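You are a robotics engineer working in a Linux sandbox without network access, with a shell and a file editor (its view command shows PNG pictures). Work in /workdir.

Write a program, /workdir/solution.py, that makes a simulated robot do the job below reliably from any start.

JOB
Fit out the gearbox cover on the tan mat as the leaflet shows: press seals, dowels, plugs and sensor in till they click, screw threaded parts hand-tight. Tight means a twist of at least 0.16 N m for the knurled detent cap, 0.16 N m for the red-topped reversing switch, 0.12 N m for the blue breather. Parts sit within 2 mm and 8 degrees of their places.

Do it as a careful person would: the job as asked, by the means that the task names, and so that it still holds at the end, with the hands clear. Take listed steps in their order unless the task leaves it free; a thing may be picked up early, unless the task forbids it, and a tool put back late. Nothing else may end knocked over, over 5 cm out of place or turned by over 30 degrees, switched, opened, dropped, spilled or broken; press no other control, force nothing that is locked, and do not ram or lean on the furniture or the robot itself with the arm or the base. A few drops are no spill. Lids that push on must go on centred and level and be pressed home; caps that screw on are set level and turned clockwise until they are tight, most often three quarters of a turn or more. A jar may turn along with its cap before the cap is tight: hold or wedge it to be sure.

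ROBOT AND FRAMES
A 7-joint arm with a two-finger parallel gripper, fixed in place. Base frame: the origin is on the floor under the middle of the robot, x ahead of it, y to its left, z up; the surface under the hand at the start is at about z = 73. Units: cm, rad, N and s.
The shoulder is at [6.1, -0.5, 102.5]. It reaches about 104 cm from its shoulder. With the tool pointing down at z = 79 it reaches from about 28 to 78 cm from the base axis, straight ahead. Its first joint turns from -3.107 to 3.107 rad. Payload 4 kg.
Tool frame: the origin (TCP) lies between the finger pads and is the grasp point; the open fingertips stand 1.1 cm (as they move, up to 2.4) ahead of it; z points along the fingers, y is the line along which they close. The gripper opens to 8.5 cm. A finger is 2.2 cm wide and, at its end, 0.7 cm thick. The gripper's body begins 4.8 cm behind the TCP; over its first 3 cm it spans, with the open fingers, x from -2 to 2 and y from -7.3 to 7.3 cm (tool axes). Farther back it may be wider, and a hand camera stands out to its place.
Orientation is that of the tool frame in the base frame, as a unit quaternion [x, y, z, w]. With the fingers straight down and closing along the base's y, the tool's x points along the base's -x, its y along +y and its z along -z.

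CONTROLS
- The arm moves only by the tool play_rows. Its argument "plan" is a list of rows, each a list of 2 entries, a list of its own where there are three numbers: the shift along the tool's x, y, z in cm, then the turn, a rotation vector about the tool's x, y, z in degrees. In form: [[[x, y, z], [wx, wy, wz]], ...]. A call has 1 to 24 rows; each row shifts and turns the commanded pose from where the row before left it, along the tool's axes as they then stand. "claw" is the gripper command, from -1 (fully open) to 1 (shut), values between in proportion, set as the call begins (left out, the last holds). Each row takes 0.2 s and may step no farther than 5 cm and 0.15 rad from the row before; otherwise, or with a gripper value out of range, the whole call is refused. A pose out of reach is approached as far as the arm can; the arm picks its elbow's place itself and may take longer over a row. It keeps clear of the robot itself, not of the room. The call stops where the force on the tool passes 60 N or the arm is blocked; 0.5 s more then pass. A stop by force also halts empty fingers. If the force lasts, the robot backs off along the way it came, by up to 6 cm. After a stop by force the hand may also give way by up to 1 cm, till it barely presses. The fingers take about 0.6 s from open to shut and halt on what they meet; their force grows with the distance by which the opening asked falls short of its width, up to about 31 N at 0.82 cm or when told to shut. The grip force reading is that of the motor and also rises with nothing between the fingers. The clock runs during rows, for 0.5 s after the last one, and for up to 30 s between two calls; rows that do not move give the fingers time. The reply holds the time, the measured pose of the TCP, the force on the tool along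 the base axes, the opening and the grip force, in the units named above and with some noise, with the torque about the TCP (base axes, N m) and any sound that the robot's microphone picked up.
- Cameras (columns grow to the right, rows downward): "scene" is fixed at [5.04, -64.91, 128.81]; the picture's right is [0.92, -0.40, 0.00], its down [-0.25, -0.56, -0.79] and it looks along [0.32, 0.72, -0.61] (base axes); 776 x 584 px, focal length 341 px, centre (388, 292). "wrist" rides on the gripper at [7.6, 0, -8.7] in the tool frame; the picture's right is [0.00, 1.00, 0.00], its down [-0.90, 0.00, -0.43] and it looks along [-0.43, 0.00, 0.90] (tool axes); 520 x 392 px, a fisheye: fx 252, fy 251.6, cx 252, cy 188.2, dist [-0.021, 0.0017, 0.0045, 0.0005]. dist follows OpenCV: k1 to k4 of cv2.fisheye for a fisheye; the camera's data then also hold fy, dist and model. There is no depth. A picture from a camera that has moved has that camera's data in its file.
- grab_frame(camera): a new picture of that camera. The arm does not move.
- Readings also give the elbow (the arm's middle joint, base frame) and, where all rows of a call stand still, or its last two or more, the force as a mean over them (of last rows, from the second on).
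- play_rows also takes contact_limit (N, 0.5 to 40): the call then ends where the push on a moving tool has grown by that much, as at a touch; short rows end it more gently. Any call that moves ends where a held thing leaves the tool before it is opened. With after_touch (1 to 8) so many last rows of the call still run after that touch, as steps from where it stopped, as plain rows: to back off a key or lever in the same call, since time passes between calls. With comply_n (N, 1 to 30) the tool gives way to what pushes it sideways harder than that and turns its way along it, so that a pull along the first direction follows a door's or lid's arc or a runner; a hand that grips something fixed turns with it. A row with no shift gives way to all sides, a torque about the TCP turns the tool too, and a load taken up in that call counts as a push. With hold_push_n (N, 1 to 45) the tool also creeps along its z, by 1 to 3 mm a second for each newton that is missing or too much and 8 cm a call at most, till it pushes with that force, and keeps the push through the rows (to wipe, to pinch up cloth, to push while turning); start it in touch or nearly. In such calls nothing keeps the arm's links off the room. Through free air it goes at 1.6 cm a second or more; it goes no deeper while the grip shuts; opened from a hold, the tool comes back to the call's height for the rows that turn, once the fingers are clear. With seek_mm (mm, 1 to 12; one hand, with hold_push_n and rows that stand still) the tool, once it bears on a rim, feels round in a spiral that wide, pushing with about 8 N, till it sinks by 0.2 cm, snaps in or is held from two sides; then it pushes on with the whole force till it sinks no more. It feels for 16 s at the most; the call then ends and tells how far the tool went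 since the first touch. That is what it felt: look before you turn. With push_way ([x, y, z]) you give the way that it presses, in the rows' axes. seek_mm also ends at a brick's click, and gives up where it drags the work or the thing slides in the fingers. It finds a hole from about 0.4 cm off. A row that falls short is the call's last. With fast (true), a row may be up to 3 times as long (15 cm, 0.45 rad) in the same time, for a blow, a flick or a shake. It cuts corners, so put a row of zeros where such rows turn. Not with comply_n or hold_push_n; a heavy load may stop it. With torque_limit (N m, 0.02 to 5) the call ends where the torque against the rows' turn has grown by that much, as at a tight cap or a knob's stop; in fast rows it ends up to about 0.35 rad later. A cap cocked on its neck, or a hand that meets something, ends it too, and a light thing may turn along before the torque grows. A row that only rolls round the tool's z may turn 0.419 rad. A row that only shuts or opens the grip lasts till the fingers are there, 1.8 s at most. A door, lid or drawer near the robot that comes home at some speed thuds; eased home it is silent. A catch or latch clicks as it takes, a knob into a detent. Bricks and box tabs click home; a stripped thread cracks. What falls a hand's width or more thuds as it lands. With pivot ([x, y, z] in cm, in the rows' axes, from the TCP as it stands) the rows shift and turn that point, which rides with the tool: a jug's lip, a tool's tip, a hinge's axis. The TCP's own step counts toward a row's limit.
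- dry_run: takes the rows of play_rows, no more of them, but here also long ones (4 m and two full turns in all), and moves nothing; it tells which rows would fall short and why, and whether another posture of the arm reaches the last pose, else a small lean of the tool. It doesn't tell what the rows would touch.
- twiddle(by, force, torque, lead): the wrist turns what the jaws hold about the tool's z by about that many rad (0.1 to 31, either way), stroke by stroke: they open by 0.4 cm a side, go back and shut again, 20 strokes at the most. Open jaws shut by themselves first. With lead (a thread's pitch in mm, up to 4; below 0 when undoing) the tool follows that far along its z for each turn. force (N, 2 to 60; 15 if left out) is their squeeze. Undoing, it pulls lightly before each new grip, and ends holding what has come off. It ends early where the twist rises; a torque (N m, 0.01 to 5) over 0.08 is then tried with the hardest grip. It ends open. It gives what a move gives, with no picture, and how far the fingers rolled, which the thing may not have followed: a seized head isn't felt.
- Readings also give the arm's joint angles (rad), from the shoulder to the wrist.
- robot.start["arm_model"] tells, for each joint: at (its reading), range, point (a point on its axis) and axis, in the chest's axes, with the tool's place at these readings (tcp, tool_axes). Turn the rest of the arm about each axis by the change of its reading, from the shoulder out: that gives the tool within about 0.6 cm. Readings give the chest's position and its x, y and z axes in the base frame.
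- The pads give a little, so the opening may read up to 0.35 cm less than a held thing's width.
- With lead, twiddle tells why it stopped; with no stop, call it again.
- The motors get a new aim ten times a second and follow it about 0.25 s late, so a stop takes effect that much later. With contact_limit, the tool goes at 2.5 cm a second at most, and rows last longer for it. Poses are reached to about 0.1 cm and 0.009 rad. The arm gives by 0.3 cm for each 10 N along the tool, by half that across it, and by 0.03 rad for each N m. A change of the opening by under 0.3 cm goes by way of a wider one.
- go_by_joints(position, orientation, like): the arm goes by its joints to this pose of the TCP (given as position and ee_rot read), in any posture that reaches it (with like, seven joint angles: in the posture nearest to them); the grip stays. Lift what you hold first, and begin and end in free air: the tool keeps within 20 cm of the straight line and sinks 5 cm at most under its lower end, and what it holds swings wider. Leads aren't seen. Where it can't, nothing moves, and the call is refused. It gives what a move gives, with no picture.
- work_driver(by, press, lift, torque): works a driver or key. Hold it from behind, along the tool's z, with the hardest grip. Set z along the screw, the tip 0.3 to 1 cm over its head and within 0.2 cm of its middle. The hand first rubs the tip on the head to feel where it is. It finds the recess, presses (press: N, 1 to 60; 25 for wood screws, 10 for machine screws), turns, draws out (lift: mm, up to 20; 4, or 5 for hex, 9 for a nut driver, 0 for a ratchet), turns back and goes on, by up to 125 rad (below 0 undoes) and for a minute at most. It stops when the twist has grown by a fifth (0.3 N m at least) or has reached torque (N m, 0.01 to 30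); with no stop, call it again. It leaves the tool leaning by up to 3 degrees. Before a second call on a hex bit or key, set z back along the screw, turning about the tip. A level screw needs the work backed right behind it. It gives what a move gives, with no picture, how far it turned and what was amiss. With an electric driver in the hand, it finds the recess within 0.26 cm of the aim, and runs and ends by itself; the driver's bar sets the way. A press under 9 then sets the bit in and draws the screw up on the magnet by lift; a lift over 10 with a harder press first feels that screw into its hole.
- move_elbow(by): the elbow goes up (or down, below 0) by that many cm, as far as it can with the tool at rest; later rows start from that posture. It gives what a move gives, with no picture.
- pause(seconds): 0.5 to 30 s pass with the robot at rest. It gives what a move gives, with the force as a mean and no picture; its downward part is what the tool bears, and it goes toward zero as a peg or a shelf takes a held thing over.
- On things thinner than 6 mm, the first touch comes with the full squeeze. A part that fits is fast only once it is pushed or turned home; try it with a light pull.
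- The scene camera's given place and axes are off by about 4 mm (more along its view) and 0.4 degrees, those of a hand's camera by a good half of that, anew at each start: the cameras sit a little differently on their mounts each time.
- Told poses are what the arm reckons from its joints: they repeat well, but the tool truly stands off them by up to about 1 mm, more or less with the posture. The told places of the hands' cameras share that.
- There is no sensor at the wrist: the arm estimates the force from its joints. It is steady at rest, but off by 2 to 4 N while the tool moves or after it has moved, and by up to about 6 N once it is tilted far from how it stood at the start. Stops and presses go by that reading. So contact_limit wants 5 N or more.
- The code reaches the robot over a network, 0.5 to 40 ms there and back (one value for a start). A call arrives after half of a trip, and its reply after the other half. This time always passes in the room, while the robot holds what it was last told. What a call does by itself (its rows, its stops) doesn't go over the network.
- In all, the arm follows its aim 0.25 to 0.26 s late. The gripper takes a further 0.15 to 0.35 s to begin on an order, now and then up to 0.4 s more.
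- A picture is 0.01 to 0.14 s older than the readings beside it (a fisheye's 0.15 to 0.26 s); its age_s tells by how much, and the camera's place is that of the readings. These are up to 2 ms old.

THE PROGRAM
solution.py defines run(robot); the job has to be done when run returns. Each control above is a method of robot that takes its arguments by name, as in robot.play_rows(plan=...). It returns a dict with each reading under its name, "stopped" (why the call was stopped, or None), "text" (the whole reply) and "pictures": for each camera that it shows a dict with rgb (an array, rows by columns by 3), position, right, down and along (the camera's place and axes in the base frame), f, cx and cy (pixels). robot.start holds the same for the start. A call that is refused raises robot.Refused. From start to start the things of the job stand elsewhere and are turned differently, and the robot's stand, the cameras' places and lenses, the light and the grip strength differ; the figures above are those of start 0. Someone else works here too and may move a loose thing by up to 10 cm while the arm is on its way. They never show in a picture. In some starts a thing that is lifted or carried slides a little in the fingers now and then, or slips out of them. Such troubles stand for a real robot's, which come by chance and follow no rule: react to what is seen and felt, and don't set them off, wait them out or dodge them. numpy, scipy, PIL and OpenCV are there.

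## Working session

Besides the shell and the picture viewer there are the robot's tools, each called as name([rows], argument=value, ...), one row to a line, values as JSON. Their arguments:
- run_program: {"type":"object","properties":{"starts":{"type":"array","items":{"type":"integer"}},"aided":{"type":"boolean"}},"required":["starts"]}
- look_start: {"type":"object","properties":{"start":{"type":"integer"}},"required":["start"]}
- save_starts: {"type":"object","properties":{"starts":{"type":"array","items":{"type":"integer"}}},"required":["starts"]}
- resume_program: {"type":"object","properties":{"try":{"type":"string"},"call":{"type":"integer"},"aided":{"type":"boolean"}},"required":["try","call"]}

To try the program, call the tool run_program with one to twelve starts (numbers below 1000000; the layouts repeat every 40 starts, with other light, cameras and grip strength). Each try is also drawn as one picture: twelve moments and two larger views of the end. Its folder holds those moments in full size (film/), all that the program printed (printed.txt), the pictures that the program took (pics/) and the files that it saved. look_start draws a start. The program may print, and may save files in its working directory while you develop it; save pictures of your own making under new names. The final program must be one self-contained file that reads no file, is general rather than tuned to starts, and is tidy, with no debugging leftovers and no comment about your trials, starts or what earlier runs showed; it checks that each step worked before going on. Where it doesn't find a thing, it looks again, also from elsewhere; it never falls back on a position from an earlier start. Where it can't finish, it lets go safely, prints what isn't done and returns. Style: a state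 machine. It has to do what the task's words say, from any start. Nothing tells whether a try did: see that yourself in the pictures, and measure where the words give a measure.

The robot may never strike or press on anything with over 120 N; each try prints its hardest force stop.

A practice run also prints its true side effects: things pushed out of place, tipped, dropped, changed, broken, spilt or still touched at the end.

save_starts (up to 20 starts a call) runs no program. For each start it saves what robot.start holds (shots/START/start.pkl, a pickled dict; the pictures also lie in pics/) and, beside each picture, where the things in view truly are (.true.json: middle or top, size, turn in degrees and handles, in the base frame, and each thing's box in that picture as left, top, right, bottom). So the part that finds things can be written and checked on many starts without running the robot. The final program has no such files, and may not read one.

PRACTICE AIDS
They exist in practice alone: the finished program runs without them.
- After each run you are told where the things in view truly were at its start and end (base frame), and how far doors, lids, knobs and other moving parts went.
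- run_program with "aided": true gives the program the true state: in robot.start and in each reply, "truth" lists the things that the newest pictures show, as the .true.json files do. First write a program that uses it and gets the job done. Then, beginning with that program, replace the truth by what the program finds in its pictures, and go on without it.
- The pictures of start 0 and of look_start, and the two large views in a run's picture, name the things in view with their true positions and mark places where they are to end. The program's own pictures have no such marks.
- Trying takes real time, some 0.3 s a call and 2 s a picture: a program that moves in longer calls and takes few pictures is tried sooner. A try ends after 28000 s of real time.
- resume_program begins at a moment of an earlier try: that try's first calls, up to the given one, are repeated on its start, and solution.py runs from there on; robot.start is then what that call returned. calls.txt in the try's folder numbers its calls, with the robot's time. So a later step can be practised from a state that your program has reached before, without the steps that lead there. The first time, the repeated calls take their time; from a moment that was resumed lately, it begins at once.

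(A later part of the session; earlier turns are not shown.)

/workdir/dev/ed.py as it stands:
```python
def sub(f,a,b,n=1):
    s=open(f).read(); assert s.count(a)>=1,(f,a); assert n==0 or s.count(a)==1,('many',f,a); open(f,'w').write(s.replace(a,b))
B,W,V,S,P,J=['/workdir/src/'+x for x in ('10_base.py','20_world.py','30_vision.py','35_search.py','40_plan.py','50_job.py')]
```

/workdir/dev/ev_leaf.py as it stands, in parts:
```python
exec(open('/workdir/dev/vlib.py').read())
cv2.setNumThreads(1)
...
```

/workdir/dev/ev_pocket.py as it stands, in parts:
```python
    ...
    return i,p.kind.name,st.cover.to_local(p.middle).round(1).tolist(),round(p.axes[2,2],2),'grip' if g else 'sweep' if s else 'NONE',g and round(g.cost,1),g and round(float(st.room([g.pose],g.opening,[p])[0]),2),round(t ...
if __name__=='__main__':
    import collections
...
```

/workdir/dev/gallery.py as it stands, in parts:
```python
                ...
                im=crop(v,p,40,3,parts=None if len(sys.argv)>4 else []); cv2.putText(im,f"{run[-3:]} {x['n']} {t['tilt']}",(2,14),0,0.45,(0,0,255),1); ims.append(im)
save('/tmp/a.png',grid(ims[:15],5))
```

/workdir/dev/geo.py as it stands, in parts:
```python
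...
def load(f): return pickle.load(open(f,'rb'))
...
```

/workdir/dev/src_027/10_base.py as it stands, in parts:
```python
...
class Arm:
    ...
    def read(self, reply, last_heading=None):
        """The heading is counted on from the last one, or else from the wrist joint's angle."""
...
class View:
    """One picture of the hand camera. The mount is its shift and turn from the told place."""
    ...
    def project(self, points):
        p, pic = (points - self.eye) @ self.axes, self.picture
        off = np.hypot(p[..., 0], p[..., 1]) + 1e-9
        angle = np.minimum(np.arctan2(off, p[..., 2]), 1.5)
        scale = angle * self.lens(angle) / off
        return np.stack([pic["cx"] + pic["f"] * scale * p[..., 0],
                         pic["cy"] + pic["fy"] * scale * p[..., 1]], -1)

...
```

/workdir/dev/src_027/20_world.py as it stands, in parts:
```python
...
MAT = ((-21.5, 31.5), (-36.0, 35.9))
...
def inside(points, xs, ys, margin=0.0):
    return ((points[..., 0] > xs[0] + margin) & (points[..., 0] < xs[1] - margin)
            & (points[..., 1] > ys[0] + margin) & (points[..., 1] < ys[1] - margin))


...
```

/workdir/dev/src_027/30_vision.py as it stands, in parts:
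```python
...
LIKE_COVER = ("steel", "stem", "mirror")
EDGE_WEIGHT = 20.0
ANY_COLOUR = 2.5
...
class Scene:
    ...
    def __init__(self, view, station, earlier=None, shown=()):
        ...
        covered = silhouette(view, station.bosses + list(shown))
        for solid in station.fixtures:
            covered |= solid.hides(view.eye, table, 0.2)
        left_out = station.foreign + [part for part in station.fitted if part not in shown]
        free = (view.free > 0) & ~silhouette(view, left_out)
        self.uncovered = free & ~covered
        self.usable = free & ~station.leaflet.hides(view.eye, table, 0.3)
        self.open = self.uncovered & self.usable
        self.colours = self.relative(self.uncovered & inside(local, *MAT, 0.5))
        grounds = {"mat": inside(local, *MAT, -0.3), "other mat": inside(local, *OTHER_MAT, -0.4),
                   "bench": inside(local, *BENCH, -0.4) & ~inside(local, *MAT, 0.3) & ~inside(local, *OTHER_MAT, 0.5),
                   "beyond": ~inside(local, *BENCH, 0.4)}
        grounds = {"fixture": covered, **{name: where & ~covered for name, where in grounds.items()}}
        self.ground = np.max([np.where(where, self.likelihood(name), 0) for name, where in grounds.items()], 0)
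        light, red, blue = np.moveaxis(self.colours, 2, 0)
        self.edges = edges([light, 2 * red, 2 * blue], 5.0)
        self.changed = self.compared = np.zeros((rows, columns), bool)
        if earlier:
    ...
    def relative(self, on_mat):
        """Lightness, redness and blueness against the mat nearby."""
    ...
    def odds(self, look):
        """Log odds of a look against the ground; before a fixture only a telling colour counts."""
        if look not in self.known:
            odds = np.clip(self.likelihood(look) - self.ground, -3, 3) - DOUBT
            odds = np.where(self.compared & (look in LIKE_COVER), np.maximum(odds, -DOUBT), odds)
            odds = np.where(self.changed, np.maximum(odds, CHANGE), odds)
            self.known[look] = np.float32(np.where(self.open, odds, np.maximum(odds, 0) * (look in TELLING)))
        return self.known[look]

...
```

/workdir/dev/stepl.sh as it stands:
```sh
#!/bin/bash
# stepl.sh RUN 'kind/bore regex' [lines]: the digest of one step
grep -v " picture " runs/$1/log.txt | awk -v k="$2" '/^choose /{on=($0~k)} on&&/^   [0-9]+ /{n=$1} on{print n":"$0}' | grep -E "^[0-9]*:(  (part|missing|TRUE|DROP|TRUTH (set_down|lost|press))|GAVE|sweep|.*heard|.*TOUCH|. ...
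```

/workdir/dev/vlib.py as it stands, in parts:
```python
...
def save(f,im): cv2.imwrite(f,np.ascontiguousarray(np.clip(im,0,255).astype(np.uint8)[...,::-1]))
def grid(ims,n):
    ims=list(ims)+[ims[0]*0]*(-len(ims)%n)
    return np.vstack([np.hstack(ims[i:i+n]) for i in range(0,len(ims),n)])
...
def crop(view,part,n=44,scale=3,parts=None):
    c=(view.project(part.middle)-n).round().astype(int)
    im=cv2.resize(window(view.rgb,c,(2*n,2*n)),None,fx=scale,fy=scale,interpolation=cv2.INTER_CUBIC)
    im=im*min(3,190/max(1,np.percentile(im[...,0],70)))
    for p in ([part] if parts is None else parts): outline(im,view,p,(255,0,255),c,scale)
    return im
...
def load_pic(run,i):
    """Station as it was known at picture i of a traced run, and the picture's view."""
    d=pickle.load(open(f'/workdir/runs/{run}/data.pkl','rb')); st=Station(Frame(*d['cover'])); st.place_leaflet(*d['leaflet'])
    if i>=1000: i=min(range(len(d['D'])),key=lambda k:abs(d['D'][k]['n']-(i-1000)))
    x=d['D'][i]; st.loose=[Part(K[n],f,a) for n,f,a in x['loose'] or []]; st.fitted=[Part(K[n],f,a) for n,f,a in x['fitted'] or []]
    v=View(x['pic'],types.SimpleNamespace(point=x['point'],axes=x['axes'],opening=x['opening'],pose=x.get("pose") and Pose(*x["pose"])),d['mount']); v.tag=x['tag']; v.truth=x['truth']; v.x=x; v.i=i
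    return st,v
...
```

```bash
cd /workdir; export OMP_NUM_THREADS=1; cat > /tmp/e.py <<'E'
exec(open('/workdir/dev/ed.py').read())
sub(V,'''        self.colours = self.relative(self.uncovered & inside(local, *MAT, 0.5))
''','''        on_mat = self.uncovered & inside(local, *MAT, 0.5)
        self.colours, self.dazzled = self.relative(on_mat), on_mat & (view.rgb.min(2) > 240)
''')
sub(V,'''            odds = np.where(self.changed,''','''            odds = np.where(self.dazzled & (look in SHINY), np.maximum(odds, 0), odds)
            odds = np.where(self.changed,''')
sub(V,'''EDGE_WEIGHT =''','''SHINY = LIKE_COVER + ("cage", "brass")
EDGE_WEIGHT =''')
E
python /tmp/e.py; python /tmp/a.py | head -11 | tail -10 | tr '\n' ';'; echo; dev/stepl.sh 027_start186 'small ball' 50 | tail -n +21; echo 192; dev/stepl.sh 027_start192 'large ball' 30 | tail -n +3
```

```text
382 inspect -503 1207 -651 0.13;384 search 298 1245 126 0.34;386 search 1079 1267 829 0.62;391 search 0 0 0 0.0;393 search 199 465 87 0.6;399 search 793 691 650 0.69;401 search 1285 776 1119 0.77;403 search 579 440 480 0.8;409 inspect 2032 1186 1838 0.9;411 inspect -480 1200 -626 0.12;
151:  TRUE [([52.1, 28.8, 74.7], 90)]
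151:sweep small ball bearing/small sw 63 tilt 12
179:  odd [(black speed , [45.7, 33.3, 74.2], [-0.87, 0.47, -0.14], 5971, 3901), (small ball b, [49.8, 31.3, 74.7], [0.68, 0.73, 0.0], 6460, 5932)]
179:  TRUE [([49.8, 31.4, 74.7], 90)]
183:  odd [(black speed , [45.7, 33.3, 74.2], [-0.87, 0.47, -0.14], 5971, 3901), (small ball b, [50.6, 31.7, 74.7], [-0.44, 0.55, 0.71], 1592, 1101)]
183:  TRUE [([49.8, 31.4, 74.7], 90)]
183:sweep small ball bearing/small sw 63 tilt 12
203:  odd [(black speed , [45.7, 33.3, 74.2], [-0.87, 0.47, -0.14], 5971, 3901), (small ball b, [48.1, 32.9, 74.7], [0.75, 0.66, 0.0], 2245, 2731)]
203:  TRUE [([48.1, 33.1, 74.7], 90)]
207:  odd [(black speed , [45.7, 33.3, 74.2], [-0.87, 0.47, -0.14], 5971, 3901), (small ball b, [48.8, 33.5, 74.8], [-0.54, 0.65, 0.54], 940, 592)]
207:  TRUE [([48.1, 33.1, 74.7], 90)]
210:sweep small ball bearing/small sw -0 tilt -0
210:GAVE UP the hand has no room to take it
192
33:  DROP cover at [49.1 35.5 81.5] local [ 2.7 10.4 81.5] tilt 13
38:   38 t90 3 claw: 1.0 p[49.09, 35.52, 84.53] f[0, 0, 1] w0.0 g31.1 
38:  TRUTH lost [50.5, 39.3, 76.0] yaw 124.0 tilt 50 z [73.1, 79.0] from bore [2.03 6.67] 
55:  odd [(large ball b, [50.4, 38.8, 77.0], [0.11, 0.79, 0.61], 5178, 4310)]
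55:  TRUE [([50.5, 39.3, 76.0], 50)]
57:  part [50.33 38.24 76.52] axis [0.11 0.79 0.61] q 1.20 grip cost 5.37 w 4.696376962811776 open 6.2 tilt -15
62:   62 t144 3 claw: 1.0 p[50.54, 39.41, 79.33] f[0, 0, 6] w4.09 g38.0 
63:   63 t145 4  p[50.52, 39.09, 80.04] f[0, 0, 1] w0.0 g29.6 stopped in row 4: the held thing left the tool
63:  TRUTH lost [50.7, 40.2, 75.7] yaw 123.0 tilt 35 z [73.2, 78.2] from bore [2.23 7.57] 
90:  odd [(large ball b, [50.7, 39.5, 77.0], [0.14, 0.62, 0.77], 7220, 5356)]
90:  TRUE [([50.7, 40.2, 75.7], 35)]
92:  part [50.6  39.05 76.39] axis [0.14 0.62 0.77] q 1.35 grip cost 5.17 w 4.697311003750606 open 6.2 tilt 5
97:   97 t230 3 claw: 1.0 p[50.68, 39.58, 78.92] f[0, 0, 0] w0.0 g30.8 
158:  missing [large ball bearing] odd []
158:  TRUTH press [50.4, 40.9, 74.6] yaw 116.0 tilt 0 z [73.8, 75.3] from bore [1.93 8.27]
179:  odd [(large ball b, [50.4, 40.0, 76.8], [0.4, 0.28, 0.87], 7821, 6729)]
179:  TRUE [([50.4, 40.9, 74.6], 0)]
181:  part [50.07 39.75 76.11] axis [0.4  0.28 0.87] q 1.16 grip cost 4.70 w 4.686264121619336 open 6.2 tilt 0
185:   185 t449 3 claw: 1.0 p[50.43, 40.0, 78.64] f[1, 1, 0] w0.0 g29.2 
236:  missing [large ball bearing] odd []
236:  TRUTH press [50.4, 40.9, 74.6] yaw 116.0 tilt 0 z [73.8, 75.3] from bore [1.93 8.27]
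301:GAVE UP it was not found
301:  odd []
```

```bash
cd /workdir; export OMP_NUM_THREADS=1; cat > dev/see.py <<'E'
"""see.py RUN n0 n1 x y z: crops round a point of the pictures between two calls."""
exec(open('/workdir/dev/vlib.py').read())
def crops(run,n0,n1,c,n=56,most=8):
    d=pickle.load(open(f'/workdir/runs/{run}/data.pkl','rb')); ims=[]
    for i,x in enumerate(d['D']):
        if n0<=x['n']<=n1:
            v=View(x['pic'],types.SimpleNamespace(point=x['point'],axes=x['axes'],opening=x['opening'],pose=None),d['mount']); u,w=v.project(np.array(c))
            if 0<u<520 and 0<w<340: im=crop(v,types.SimpleNamespace(middle=np.array(c)),n,2.5,[]); cv2.putText(im,str(x['n']),(4,16),0,0.5,(255,0,0)); cv2.circle(im,(int(n*2.5),int(n*2.5)),2,(255,0,255),-1); ims.append(im)
    return (ims+[ims[0]*0]*most)[:most]
if __name__=='__main__':
    ims=[]
    for a in sys.argv[1:]:
        r,n0,n1,x,y,z=a.split(','); ims+=crops(r,int(n0),int(n1),[float(x),float(y),float(z)],most=5)
    save('/tmp/a.png',grid(ims,5))
E
python dev/see.py 027_start186,143,151,52.1,28.8,74.7 027_start192,160,179,50.4,40.9,74.6 027_start279,224,245,48.6,23.9,77.1; dev/stepl.sh 027_start186 'switch' 22 | tail -n +5; echo 279; dev/stepl.sh 027_start279 'dowel 2' 22 | tail -n +5
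```

```text
520:   520 t1241 3 claw: 1.0 p[79.23, 18.67, 80.44] f[-2, -1, -1] w0.0 g24.9 
520:  TRUTH lost [77.4, 17.4, 74.4] yaw -101.0 tilt 109 z [72.6, 76.2] from bore [15.   -7.82] 
538:  odd [(black speed , [45.7, 33.3, 74.2], [-0.87, 0.47, -0.14], 5971, 3901), (red-topped r, [77.4, 17.3, 74.5], [0.93, -0.16, -0.32], 3242, 2944)]
538:  TRUE [([77.4, 17.4, 74.4], 109)]
543:  odd [(black speed , [45.7, 33.3, 74.2], [-0.87, 0.47, -0.14], 5971, 3901), (red-topped r, [77.5, 17.2, 74.5], [0.98, -0.16, -0.07], 3162, 2413)]
543:  TRUE [([77.4, 17.4, 74.4], 109)]
545:  part [75.94 17.49 74.62] axis [ 0.98 -0.16 -0.07] q 1.16 grip cost 5.86 w 3.0779265107538762 open 4.6 tilt 5
550:   550 t1321 3 claw: 1.0 p[77.37, 17.22, 75.8] f[0, 2, 1] w3.07 g30.8 
551:  TRUTH set_down [77.4, 17.3, 77.5] yaw -99.0 tilt 109 z [75.6, 79.3] from bore [15.   -7.92] 
560:  odd [(black speed , [45.7, 33.3, 74.2], [-0.87, 0.47, -0.14], 5971, 3901)]
560:  TRUE [([56.6, 13.0, 74.3], 90)]
565:sweep red-topped reversing switch/switch sw -0 tilt -0
565:  part [49.1  31.81 73.  ] axis [0. 0. 1.] q 0.61 grip cost 19.61 w 2.68 open 3.4 tilt 50
568:   568 t1378 5 lim: 10 p[48.11, 31.69, 77.48] f[-3, 0, 1] w3.36 g0.0 stopped in row 5: TOUCH
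586:  odd [(black speed , [45.7, 33.3, 74.2], [-0.87, 0.47, -0.14], 5971, 3901), (red-topped r, [48.7, 31.8, 74.6], [0.0, 0.0, -1.0], 6206, 4255)]
586:  TRUE [([56.6, 13.0, 74.3], 90)]
590:  odd [(black speed , [45.7, 33.3, 74.2], [-0.87, 0.47, -0.14], 5971, 3901), (red-topped r, [48.7, 31.7, 74.8], [0.66, 0.31, -0.68], 2398, 1722)]
590:  TRUE [([56.6, 13.0, 74.3], 90)]
279
840:  TRUTH lost [76.0, 19.2, 73.7] yaw 134.0 tilt 90 z [72.9, 74.5] from bore [1.28 4.85] 
856:  odd [(hollow dowel, [76.1, 19.4, 73.9], [0.69, 0.69, 0.22], 2098, 1734)]
856:  TRUE [([48.6, 24.1, 77.3], 0), ([76.0, 19.2, 73.7], 90)]
860:  missing [hollow dowel] odd []
874:  odd [(hollow dowel, [76.1, 19.4, 73.8], [0.7, 0.7, 0.13], 2395, 1678)]
874:  TRUE [([48.6, 24.1, 77.3], 0), ([76.0, 19.2, 73.7], 90)]
878:  missing [hollow dowel] odd []
902:  odd [(hollow dowel, [47.1, 24.7, 77.4], [-0.12, -0.87, 0.48], 1839, 1037)]
902:  TRUE [([48.6, 24.1, 77.3], 0), ([76.0, 19.2, 73.7], 90)]
904:  part [47.26 25.65 76.91] axis [-0.12 -0.87  0.48] q 1.77 grip cost 10.80 w 2.2 open 4.1 tilt -20
911:   911 t2037 3 claw: 1.0 p[46.36, 25.1, 79.55] f[-6, -1, 3] w0.0 g13.4 
928:  odd [(hollow dowel, [48.1, 24.8, 78.6], [0.17, -0.44, 0.88], 652, 660)]
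928:  TRUE [([48.6, 24.1, 77.3], 1), ([76.0, 19.2, 73.7], 90)]
931:  part [47.9  25.31 77.59] axis [ 0.17 -0.44  0.88] q 0.99 grip cost 5.50 w 1.391210715578623 open 2.9 tilt 40
937:   937 t2086 3 claw: 1.0 p[47.47, 26.49, 80.19] f[-4, 0, 0] w0.0 g12.9 
956:  odd [(hollow dowel, [47.2, 24.2, 77.5], [0.5, 0.63, 0.6], 1318, 827)]
956:  TRUE [([48.6, 24.1, 77.3], 1), ([76.0, 19.2, 73.7], 90)]
958:  part [46.61 23.54 76.88] axis [0.5  0.63 0.6 ] q 1.59 grip cost 17.06 w 1.39220728981239 open 3.7 tilt 35
```

View /tmp/a.png

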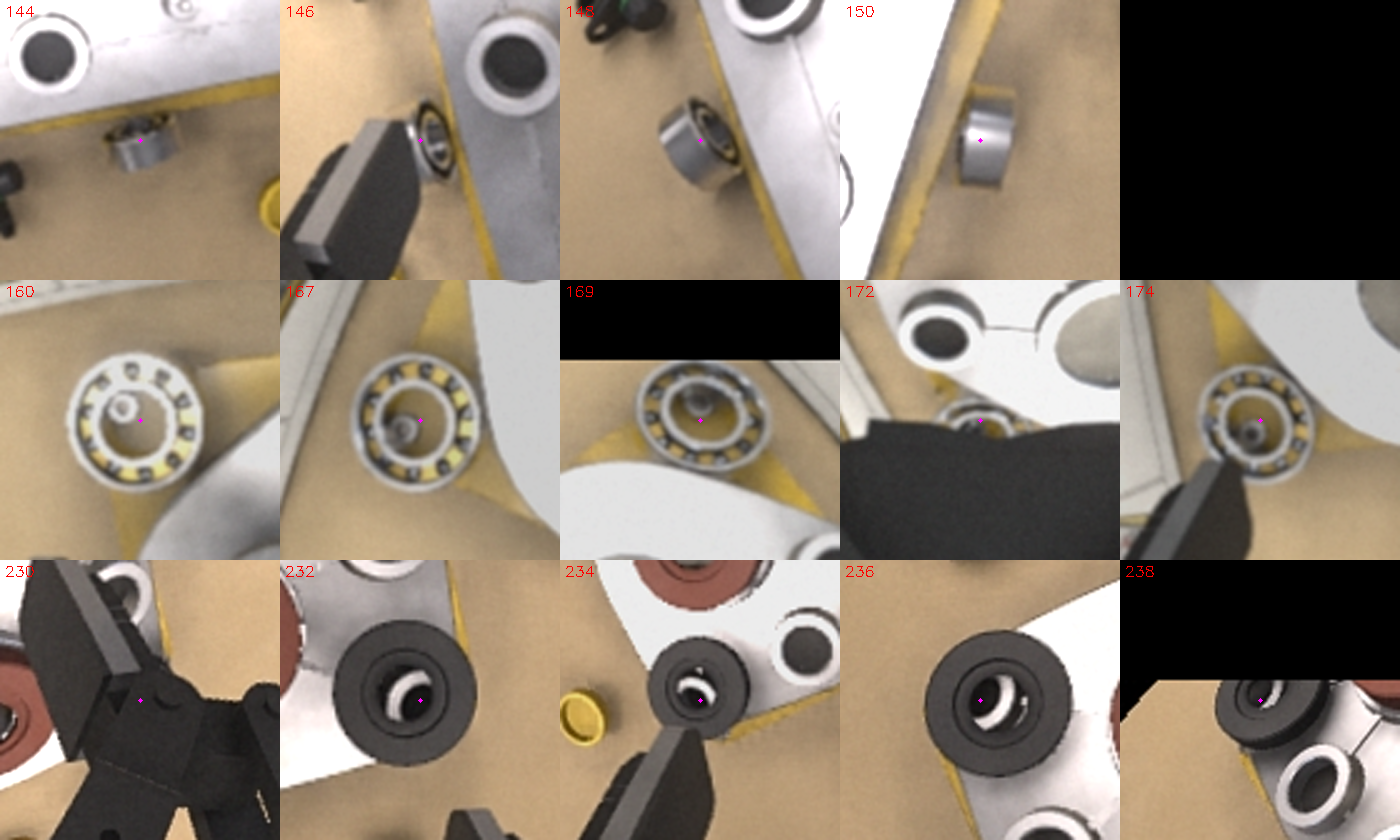

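```bash
cd /workdir; ls; wc -l src/*.py
```

```text
build.sh
dev
log.txt
pics
runs
shots
solution.py
src
start0
summ.py
  403 src/10_base.py
  298 src/20_world.py
  261 src/30_vision.py
  218 src/35_search.py
  293 src/40_plan.py
  555 src/50_job.py
 2028 total
```

```bash
cd /workdir; cat src/50_job.py
```

```text
# ---------------------------------------------------------------- the job

COVER_VIEWS = (((-1, -7, 77), 19, -1.5), ((-1, 7, 77), 19, -1.5), ((-2, 0, 77), 25, 0.0),
               ((-1, 7, 77), 19, 1.5), ((-1, -7, 77), 19, 1.5))
MAT_VIEWS = tuple(((x, y, TABLE), 28, 0.0) for x, y in ((16, 30), (-10, 26), (-15, 0), (-10, -26), (14, -29)))
CLOSE_VIEWS = tuple(((x, y, TABLE), 22, swivel) for x, y, swivel in (
    (22, 30, -0.4), (6, 28, 0.5), (-12, 30, 0.5), (-14, 12, -0.8), (-14, -8, 0.8), (-14, -28, -0.5),
    (0, -17, 0.6), (4, -30, -0.5), (22, -29, 0.4), (10, -7, 0.0), (10, 8, 0.0)))
TOUCH = 6
WIDTH_PLAY = 0.27
HARD_SQUEEZE = 8
PRESSES = (14, 26, 40)
MAX_TRIES, MAX_FAULTS = 20, 5
CLEAR_HEIGHT = 95.0
THREAD_LEAD = 1.5


class Job:
    """A state machine: each state does one thing, checks it and returns the next state."""

    def __init__(self, robot):
        self.robot, self.arm = robot, Arm(robot)
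        self.mount = np.zeros(6)
        self.station, self.bare_views, self.bare_with = None, [], []
        self.todo, self.undone = list(STEPS), []
        self.step = self.part = self.grip = None
        self.trusted, self.inspected = [], []
        self.held = self.target = self.released = None
        self.tries = self.searches = self.offers = self.faults = 0
        self.fast = self.failed = False

    def run(self):
        state = self.find_cover
        while state:
            try:
                state = state()
            except Exception as fault:
                state = self.recover(fault)

    # ------------------------------------------------------------ tools of the states

    def look(self):
        return View(self.robot.grab_frame(camera="wrist")["pictures"]["wrist"], self.arm, self.mount)

    def move(self, *poses, **options):
        """A move through free air, taken up again once if it is stopped with an empty hand."""
        return self.arm.go(*poses, **options) or (not self.held and self.arm.go(poses[-1], **options))

    def travel(self, goal, opening=None, rest=0):
        load = self.held.part.corners if self.held else None
        path = self.station.route(self.arm.pose, goal, max(self.arm.opening, opening or 0), load)
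        self.move(*path, step=2.2 if self.held else 4.5, opening=opening, rest=rest)
        return np.linalg.norm(self.arm.point - goal.point) < 1.5

    def straighten(self, slack):
        """Brings the arm back to its plain posture if its elbow or wrist has wandered farther than the slack."""
        arm = self.arm
        if max(abs(arm.joints[2]), abs(arm.joints[4]), 1.1 - arm.joints[5]) > slack:
            rest = at_height(SHOULDER + 42 * flat(bearing_of(self.station.cover.origin)), 104)
            self.travel(Pose(rest, arm.pose.heading, 0.0))
            arm.unfold(rest)

    def look_from(self, pose):
        self.straighten(0.8)
        self.travel(pose, FULL_OPENING, rest=2)
        return self.look()

    def tour(self, sights):
        """Pictures of points in the cover's frame, each from a distance and with a swivel."""
        station = self.station
        poses = [station.viewpoint(station.cover.to_base(point), *rest) for point, *rest in sights]
        return [self.look_from(pose) for pose in poses if pose]

    def scenes(self, sights):
        return [Scene(view, self.station) for view in self.tour(sights)]

    def scenes_round(self, point):
        x, y, _ = self.station.cover.to_local(point)
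        return self.scenes([((x + off, y, TABLE), 22, swivel) for off, swivel in ((2, -1.0), (-2, 1.0))])

    def missing(self):
        """The kinds that are still needed and whose place is not known."""
        kinds = [step.kind for step in self.todo]
        for part in self.station.loose:
            if part.kind in kinds:
                kinds.remove(part.kind)
        return kinds

    def review(self, scenes):
        """Forgets the parts that have left their places on the mat; True if all are there."""
        loose, gone = self.station.loose, []
        for part in (part for part in loose if part.on_mat):
            for scene in scenes:
                scene.explain([other for other in loose if other is not part])
            near = [scene for scene in scenes if scene.shows_well(part)]
            if near and not still_there(best_shift(near, part, level_grid(0.4, 0.1))):
                gone.append(part)
        self.station.loose = [part for part in loose if part not in gone]
        return not gone

    def take_stock(self, scenes):
        self.review(scenes)
        if self.step and self.step.kind in self.missing():
            self.station.loose += filter(None, [find_fallen(scenes, self.station, self.step.kind)])
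        self.station.loose += find_parts(scenes, self.station, self.missing())

    def confirm(self, part):
        """Notes a loose part whose stance needs no closer look."""
        self.station.loose.append(part)
        self.inspected.append(part)

    def holding(self):
        arm, held = self.arm, self.held
        return arm.squeeze > 0.7 if held.kind in SOFT else arm.opening > min(0.5 * held.width, 0.6)

    def close_on(self, kind, width):
        """Shuts the jaws, only lightly on rubber."""
        self.arm.wait(3, opening=width - 1.3 if kind in SOFT else 0.0)

    def off_bore(self, part):
        return np.linalg.norm((part.middle - bore_centre(self.station.cover, self.step.bore))[:2])

    def reseating(self):
        """The state that deals with a part which has fallen into its own bore."""
        return self.recentre if self.step.kind in SOFT else self.press

    def foot_height(self):
        return self.held.at(self.arm.pose).foot[2]

    def feel_down(self, pose, depth, force, step=0.2):
        """From a pose straight down till the push has grown by the force; True at a touch."""
        return not self.arm.go(shifted(pose, -depth * UP), step=step, contact_limit=force)

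    def let_go(self, play=0.9):
        """Opens a little and draws the hand back."""
        self.arm.wait(3, opening=self.held.width + play if self.held else None)
        self.held = None
        self.arm.back_off(2.0, 1.0)
        self.move(within_reach(backed(self.arm.pose, 2)), step=2.0)

    # ------------------------------------------------------------ getting to know the station

    def find_cover(self):
        arm = self.arm
        cover, score = search_cover(View(self.robot.start["pictures"]["wrist"], arm, self.mount))
        first = bearing_of(cover.origin) if score > 0.5 else 0.4
        arm.go(within_reach(arm.pose._replace(point=at_height(arm.point, 110))), opening=FULL_OPENING)
        arm.unfold(at_height(SHOULDER + 40 * flat(first), 110))
        for bearing in first + np.array([0, -0.5, -1.0, -1.5, 0.5, 1.0]):
            arm.go(Pose(at_height(SHOULDER + 54 * flat(bearing), 106), bearing, 0.25), rest=2)
            view = self.look()
            cover, score = search_cover(view)
            if score > 0.6:
                cover, self.mount, _ = fit_cover([view], cover, self.mount)
                self.station = Station(cover)
                return self.survey
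        return self.finish

    def survey(self):
        self.bare_views = self.tour(COVER_VIEWS)
        views = self.bare_views + self.tour(MAT_VIEWS)
        cover, self.mount, error = fit_cover(views, self.station.cover, self.mount)
        if error > 0.5:
            self.tries += 1
            return self.find_cover if self.tries < 3 else self.finish
        self.station = Station(cover)
        leaflet = find_leaflet([Scene(view, self.station) for view in views], cover)
        if leaflet:
            self.station.place_leaflet(*leaflet)
        scenes = [Scene(view, self.station) for view in views]
        self.take_stock(scenes)
        self.station.place_foreign(find_foreign(scenes, self.station))
        if self.missing():
            self.take_stock(self.scenes(CLOSE_VIEWS))
        self.trusted = list(self.station.loose)
        return self.next_step

    def search(self):
        """Looks for what has gone: round the hand, on the cover, ever more widely, and last by touch in its bore."""
        station = self.station
        scenes = self.scenes_round(self.arm.point)
        compared = [Scene(self.look_from(view.pose), station, view, self.bare_with) for view in self.bare_views]
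        self.searches += 1
        self.take_stock(scenes + compared + (self.scenes(MAT_VIEWS) if self.searches % 3 == 0 else []))
        for sights in (MAT_VIEWS, CLOSE_VIEWS):
            if self.missing():
                self.take_stock(self.scenes(sights) + compared)
        if any(part.kind is self.step.kind for part in station.loose):
            return self.choose
        self.tries += MAX_TRIES // 3
        may_be_in = self.released and self.step.kind is not SPRING and self.tries <= MAX_TRIES
        return self.reseating() if may_be_in else self.give_up("it was not found")

    def inspect(self):
        """Looks closely at a part that does not stand as it should, from two sides.

        The ends of a lying cap look alike, so that it is taken to point as it did.
        """
        station, part = self.station, self.part
        scenes = self.scenes_round(part.middle)
        station.loose = [other for other in station.loose if other is not part]
        found = find_fallen(scenes, station, part.kind, [part])
        if not found:
            station.missed.append(part)
            return self.search
        self.confirm(found.flipped() if part.kind is CAP and found.axes[:2, 2] @ part.axes[:2, 2] < -0.5 else found)
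        return self.choose

    # ------------------------------------------------------------ one step of the leaflet

    def next_step(self):
        if not self.todo:
            return self.finish
        if self.step and self.step.kind is SMALL_SEAL:
            self.bare_views, self.bare_with = self.tour(COVER_VIEWS), list(self.station.fitted)
        self.step, self.released = self.todo[0], None
        self.station.shunned, self.station.missed = [], []
        self.tries = self.searches = 0
        if any(step.bore == self.step.bore for step, _ in self.undone):
            return self.give_up("the part below it is not in")
        return self.choose

    def choose(self):
        """Chooses a part and a grip; one that has fallen onto something comes first."""
        self.tries += 1
        if self.tries > MAX_TRIES:
            return self.give_up("it took too many tries")
        parts = [part for part in self.station.loose if part.kind is self.step.kind]
        if not parts:
            return self.search
        parts = [part for part in parts if not part.on_mat] or parts
        grips = [(best_grip(self.station, part, self.step), part) for part in parts]
        self.grip, self.part = min(grips, key=lambda option: option[0].cost if option[0] else np.inf)
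        part = self.part
        doubtful = not part.standing or not self.grip or (part.kind.turnover and part not in self.trusted)
        if part.on_mat and doubtful and part not in self.inspected:
            return self.inspect
        self.straighten(0.5)
        if self.released and self.off_bore(part) < 1 and (not self.grip or part.kind in SOFT and not self.offers):
            self.station.loose.remove(part)
            return self.reseating()
        return self.approach if self.grip else self.sweep

    def approach(self):
        """Goes to just before the grip and looks whether the part is still as it was seen."""
        station, part = self.station, self.part
        if not self.travel(backed(self.grip.pose, STAND_OFF), self.grip.opening, rest=2):
            station.shunned.append(self.grip.pose)
            self.straighten(0.0)
            return self.choose
        if not part.on_mat:
            return self.pick
        scene = Scene(self.look(), station)
        station.loose.remove(part)
        scene.explain(station.loose)
        self.part = refine([scene], part, 1.0)
        if not still_there(self.part):
            station.missed.append(part)
            return self.search
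        if part not in self.inspected and seems_to_lie(scene, self.part):
            return self.inspect
        self.confirm(self.part)
        if not self.review([scene]):
            return self.search
        self.grip = best_grip(station, self.part, self.step)
        if not self.grip or np.linalg.norm(self.part.middle - part.middle) > 0.55:
            return self.choose
        return self.pick

    def sweep(self):
        """Pushes a part out of a tight spot with the shut fingers, or else tries a tight grip."""
        arm, plan = self.arm, best_sweep(self.station, self.part)
        if not plan:
            self.grip = best_grip(self.station, self.part, self.step, tight=True)
            return self.pick if self.grip else self.give_up("the hand has no room to take it")
        pose, shift = plan
        self.station.shunned.append(pose)
        self.travel(within_reach(shifted(pose, 3 * UP)), 0.0)
        if arm.go(shifted(pose, 2.5 * UP), pose, step=0.5, contact_limit=8):
            arm.go(shifted(pose, shift), step=0.4, contact_limit=12)
        eased = shifted(arm.pose, -0.3 * shift / np.linalg.norm(shift))
        arm.go(eased, within_reach(shifted(eased, 3 * UP)), step=1.0)
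        self.station.loose.remove(self.part)
        return self.search

    def pick(self):
        """Brings the fingers round the part."""
        arm, grip = self.arm, self.grip
        self.travel(backed(grip.pose, 4), grip.opening)
        arm.go(backed(grip.pose, 2.2), step=2.0)
        if arm.go(grip.pose, step=0.5, contact_limit=10):
            arm.settle(grip.pose)
        self.station.loose.remove(self.part)
        self.station.shunned.append(grip.pose)
        if np.linalg.norm(arm.point - grip.pose.point) < 0.6:
            return self.grasp
        self.let_go()
        return self.search

    def grasp(self):
        """Shuts the jaws and checks the width, which also shows a part held by its corners or on its head.

        A fallen seal that feels hard has something inside it, and is taken higher up.
        """
        arm, part, grip, kind = self.arm, self.part, self.grip, self.part.kind
        arm.sounds.clear()
        self.fast = self.failed = False
        self.close_on(kind, grip.width)
        for _ in range(4):
            if kind in SOFT and not part.on_mat and arm.squeeze > HARD_SQUEEZE:
                arm.wait(3, opening=grip.opening)
                arm.go(shifted(arm.pose, 0.35 * UP))
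                self.close_on(kind, grip.width)
        if kind.flats and abs(arm.opening - grip.width) > WIDTH_PLAY:
            grip = self.grip = grip._replace(part=part, width=part.girth(arm.axes[:, 1]), final=False)
        self.held = Held(grip.part, arm.pose, grip.width)
        self.held.centre()
        if self.holding() and (kind in SOFT or not part.standing or abs(arm.opening - grip.width) <= WIDTH_PLAY):
            self.held.width = grip.width if kind in SOFT else arm.opening
            return self.lift
        by_stub = kind is PLUG and abs(arm.opening - np.ptp(PLUG.stack[0].outline)) < 0.2
        self.let_go(grip.opening - grip.width)
        if not by_stub:
            return self.search
        self.confirm(part.flipped())
        return self.choose

    def lift(self):
        """Lifts the part and tells whether it can go to its bore as it is held."""
        arm, station = self.arm, self.station
        if self.off_bore(self.part) < 2:
            self.target = self.grip.pose
            return self.take_out
        arm.go(shifted(arm.pose, 1.0 * UP), within_reach(shifted(arm.pose, 3.0 * UP)), step=1.0)
        if not self.holding():
            return self.lost
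        station.shunned.pop()
        self.target = placing(station, self.held, self.step, SPARE_SPAN / 2) if self.grip.final else None
        return self.carry if self.target else self.set_down

    def set_down(self):
        """Puts the part on a free spot, standing if it can, to take it again with a better grip."""
        pose = resting_place(self.station, self.held, self.part.foot)
        self.travel(within_reach(shifted(pose, 2.5 * UP)))
        if not self.holding():
            return self.lost
        part = self.held.at(pose)
        upright = abs(part.axes[2, 2]) > 0.98
        if self.arm.go(shifted(pose, (0.6 if upright else 0.3) * UP), step=0.5, contact_limit=8) and upright:
            self.feel_down(pose, 0.0 if self.held.kind in SOFT else 0.15, 5, step=0.1)
        self.let_go(1.2)
        axes = turn_z(azimuth(part.axes[:, 0])) if upright else part.axes
        self.part = resting(part.kind, at_height(part.middle, TABLE), axes)
        self.station.loose.append(self.part)
        if self.failed or not self.grip.part.standing:
            return self.inspect
        self.trusted.append(self.part)
        return self.choose

    def lost(self):
        """Makes sure that the part has left the hand."""
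        self.arm.wait(5)
        if self.holding() and self.tries <= MAX_TRIES:
            self.tries, self.failed = self.tries + 1, True
            self.move(within_reach(shifted(self.arm.pose, 3 * UP)), step=0.4, contact_limit=15)
            return self.set_down
        self.held = None
        self.move(within_reach(shifted(self.arm.pose, 3 * UP)))
        return self.press if self.arm.heard("snap") else self.search

    def carry(self):
        """Takes the part to just above its bore."""
        step, self.offers, self.released = self.step, 0, (self.target, self.held)
        self.travel(within_reach(shifted(self.target, (step.entry - step.set + 2.5) * UP)), rest=1)
        return self.set_in if self.holding() else self.lost

    def set_in(self):
        """Lowers the part into its bore, feeling for the bore if it lands on the rim."""
        arm, step, target = self.arm, self.step, self.target
        above = shifted(target, (step.entry - step.set + 0.35) * UP)
        if arm.go(above, step=0.5, contact_limit=8):
            arm.settle(above)
        if not self.holding():
            return self.lost
        if step.kind in SOFT:
            return self.work_on
        self.feel_down(target, 0.3 if step.finish == "screw" else 0.0, TOUCH, step=0.15)
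        if not self.entered():
            arm.wait(2, hold_push_n=9, seek_mm=6, push_way=(-UP @ arm.axes).tolist())
        if not self.entered():
            return self.take_out
        if step.finish == "screw":
            return self.start_thread
        self.released = arm.pose, self.held
        self.let_go(0.7)
        return self.press

    def work_on(self):
        """Rests a seal on its bearing, lets it come nearly round and works it down in small circles."""
        arm, target = self.arm, self.target
        arm.go(shifted(target, 0.45 * UP))
        arm.wait(2, opening=self.held.width - 0.6)
        circling = [shifted(target, 0.18 * flat(k * np.pi / 4) + 0.45 * max(1 - k / 8, 0) * UP) for k in range(17)]
        arm.go(*circling, target, step=0.14)
        self.let_go(0.7)
        return self.press

    def entered(self):
        step = self.step
        deep_enough = BORES[step.bore].rim - 0.35 if step.finish == "slip" else step.set + 0.25
        return self.arm.heard("snap") or self.foot_height() < deep_enough

    def press(self):
        """Presses the part home with the fingertips and checks its height by touch."""
        arm, step = self.arm, self.step
        height = max([step.seat + step.kind.length] + [part.post[3] for part in self.station.at_bore(step.bore)])
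        top = at_height(bore_centre(self.station.cover, step.bore), height)
        opening = step.kind.width - 1.6 if step.kind.width > 2 else 0.0
        pose = working_pose(self.station, top, opening, step.bore)
        above = shifted(pose, (step.set - step.seat + 0.8) * UP)
        near = np.linalg.norm(arm.point - above.point) < 6
        (self.move if near else self.travel)(within_reach(shifted(above, 1.5 * UP)), opening=opening)
        if arm.go(above, step=0.5, contact_limit=8):
            arm.settle(above, 0.1)
        for force in PRESSES if step.finish == "click" else (TOUCH,):
            self.feel_down(pose, 0.35 + 0.035 * force, force, step=0.12)
            excess = arm.point[2] - pose.point[2]
            arm.go(shifted(pose, (max(excess, 0) + 0.3) * UP))
            clicked = step.finish != "click" or arm.heard("snap") or (self.fast and abs(excess) < 0.25)
            proud = excess > step.entry - step.seat - 0.15 and not (step.kind in SOFT and force == PRESSES[0])
            if clicked or proud or excess < -0.25:
                break
        self.move(within_reach(backed(above, 3)))
        if clicked and (abs(excess) < 0.25 or step.finish == "click"):
            return self.done
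        if excess < -0.25 or (step.kind in SOFT and self.offers > 1):
            return self.search
        return self.recentre if step.kind in SOFT else self.retake

    def recentre(self):
        """Brings a seal that sits askew on its bearing to the middle, by two light pinches across each other."""
        arm, step, heading = self.arm, self.step, None
        self.offers += 1
        wide = step.kind.width + 2.4
        tips = bore_centre(self.station.cover, step.bore) + (0.25 + fingertip(step.kind.width) - fingertip(wide)) * UP
        for _ in range(2):
            pose = working_pose(self.station, tips, wide, step.bore, heading)
            self.travel(within_reach(backed(pose, 3)), wide)
            if arm.go(pose, step=0.4, contact_limit=8):
                arm.settle(pose)
            arm.wait(4, opening=step.kind.width - 0.5)
            arm.wait(3, opening=wide)
            self.let_go()
            heading = pose.heading
        return self.press

    def start_thread(self):
        """Turns the part a little under a light push; a light pull tells whether its thread has caught."""
        arm = self.arm
        arm.play([[[0.0, 0.0, 0.0], [0.0, 0.0, 10.0]]] * 7, hold_push_n=6)
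        height = arm.point[2]
        arm.back_off(1.6, 0.15, contact_limit=12)
        if arm.point[2] < height + 0.3:
            return self.screw
        self.offers += 1
        return self.set_in if self.offers < 3 else self.take_out

    def screw(self):
        """Turns the part in till the twist is reached."""
        arm = self.arm
        for _ in range(3):
            arm.read(self.robot.twiddle(by=24.0, lead=THREAD_LEAD, torque=self.step.twist))
            if arm.stopped:
                break
        self.released = self.target._replace(point=arm.point), self.held
        tight = "torque asked" in (arm.stopped or "")
        self.let_go(1.2)
        return self.press if tight else self.retake

    def retake(self):
        """Grips a part that does not sit right where the hand left it, and unscrews it if need be."""
        arm, (pose, held) = self.arm, self.released
        self.travel(within_reach(backed(pose, 3)), held.width + 1.0)
        arm.go(pose, step=0.4, contact_limit=8)
        for _ in range(2 if self.step.finish == "screw" else 0):
            arm.read(self.robot.twiddle(by=-24.0, lead=-THREAD_LEAD))
            if arm.stopped:
                break
        self.close_on(held.kind, held.width)
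        self.held = held
        return self.take_out

    def take_out(self):
        """Lifts a part that did not go in, to take it anew from the mat."""
        arm, height = self.arm, self.arm.point[2]
        rise = max(self.step.entry + 2.5 - self.foot_height(), 2.0)
        arm.go(within_reach(shifted(arm.pose, rise * UP)), step=0.4, contact_limit=15)
        if not self.holding():
            return self.lost
        self.failed = True
        return self.set_down if arm.point[2] > height + 0.8 else self.stuck

    def stuck(self):
        """A part that has caught in its bore is driven home from there."""
        self.tries += 3
        self.fast = self.step.kind not in SOFT
        if self.step.finish == "screw" and self.tries <= MAX_TRIES:
            return self.screw
        self.released = self.arm.pose, self.held
        self.let_go()
        return self.press if self.tries <= MAX_TRIES else self.give_up("it is stuck in its bore")

    def done(self):
        step, cover = self.todo.pop(0), self.station.cover
        foot = at_height(bore_centre(cover, step.bore), step.seat)
        self.station.fitted.append(Part(step.kind, foot, turn_z(cover.angle + np.pi)))
        return self.next_step

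    # ------------------------------------------------------------ ending

    def give_up(self, why):
        self.undone.append((self.todo.pop(0), why))
        return self.next_step

    def recover(self, fault):
        """Takes the step up again after a refused call or another fault, and ends if they keep coming."""
        print(f"Fault: {fault}")
        self.faults += 1
        if self.faults > MAX_FAULTS + 2:
            return self.report
        if self.faults > MAX_FAULTS or not (self.step and self.todo):
            return self.finish
        return self.set_down if self.held else self.choose

    def finish(self):
        """Lowers what the hand still holds till it rests, and takes the hand clear."""
        arm = self.arm
        if self.held:
            self.feel_down(arm.pose, self.held.at(arm.pose).floor - TABLE, TOUCH, step=0.5)
            self.let_go()
        arm.go(within_reach(shifted(arm.pose, max(CLEAR_HEIGHT - arm.point[2], 0) * UP)))
        return self.report

    def report(self):
        left = "the work was broken off" if self.step else "the cover was not found"
        for step, why in self.undone + [(step, left) for step in self.todo]:
            print(f"Not done: {step.kind.name} ({step.bore}): {why}.")
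        if not self.undone and not self.todo:
            print("All parts are fitted.")


def run(robot):
    Job(robot).run()
```

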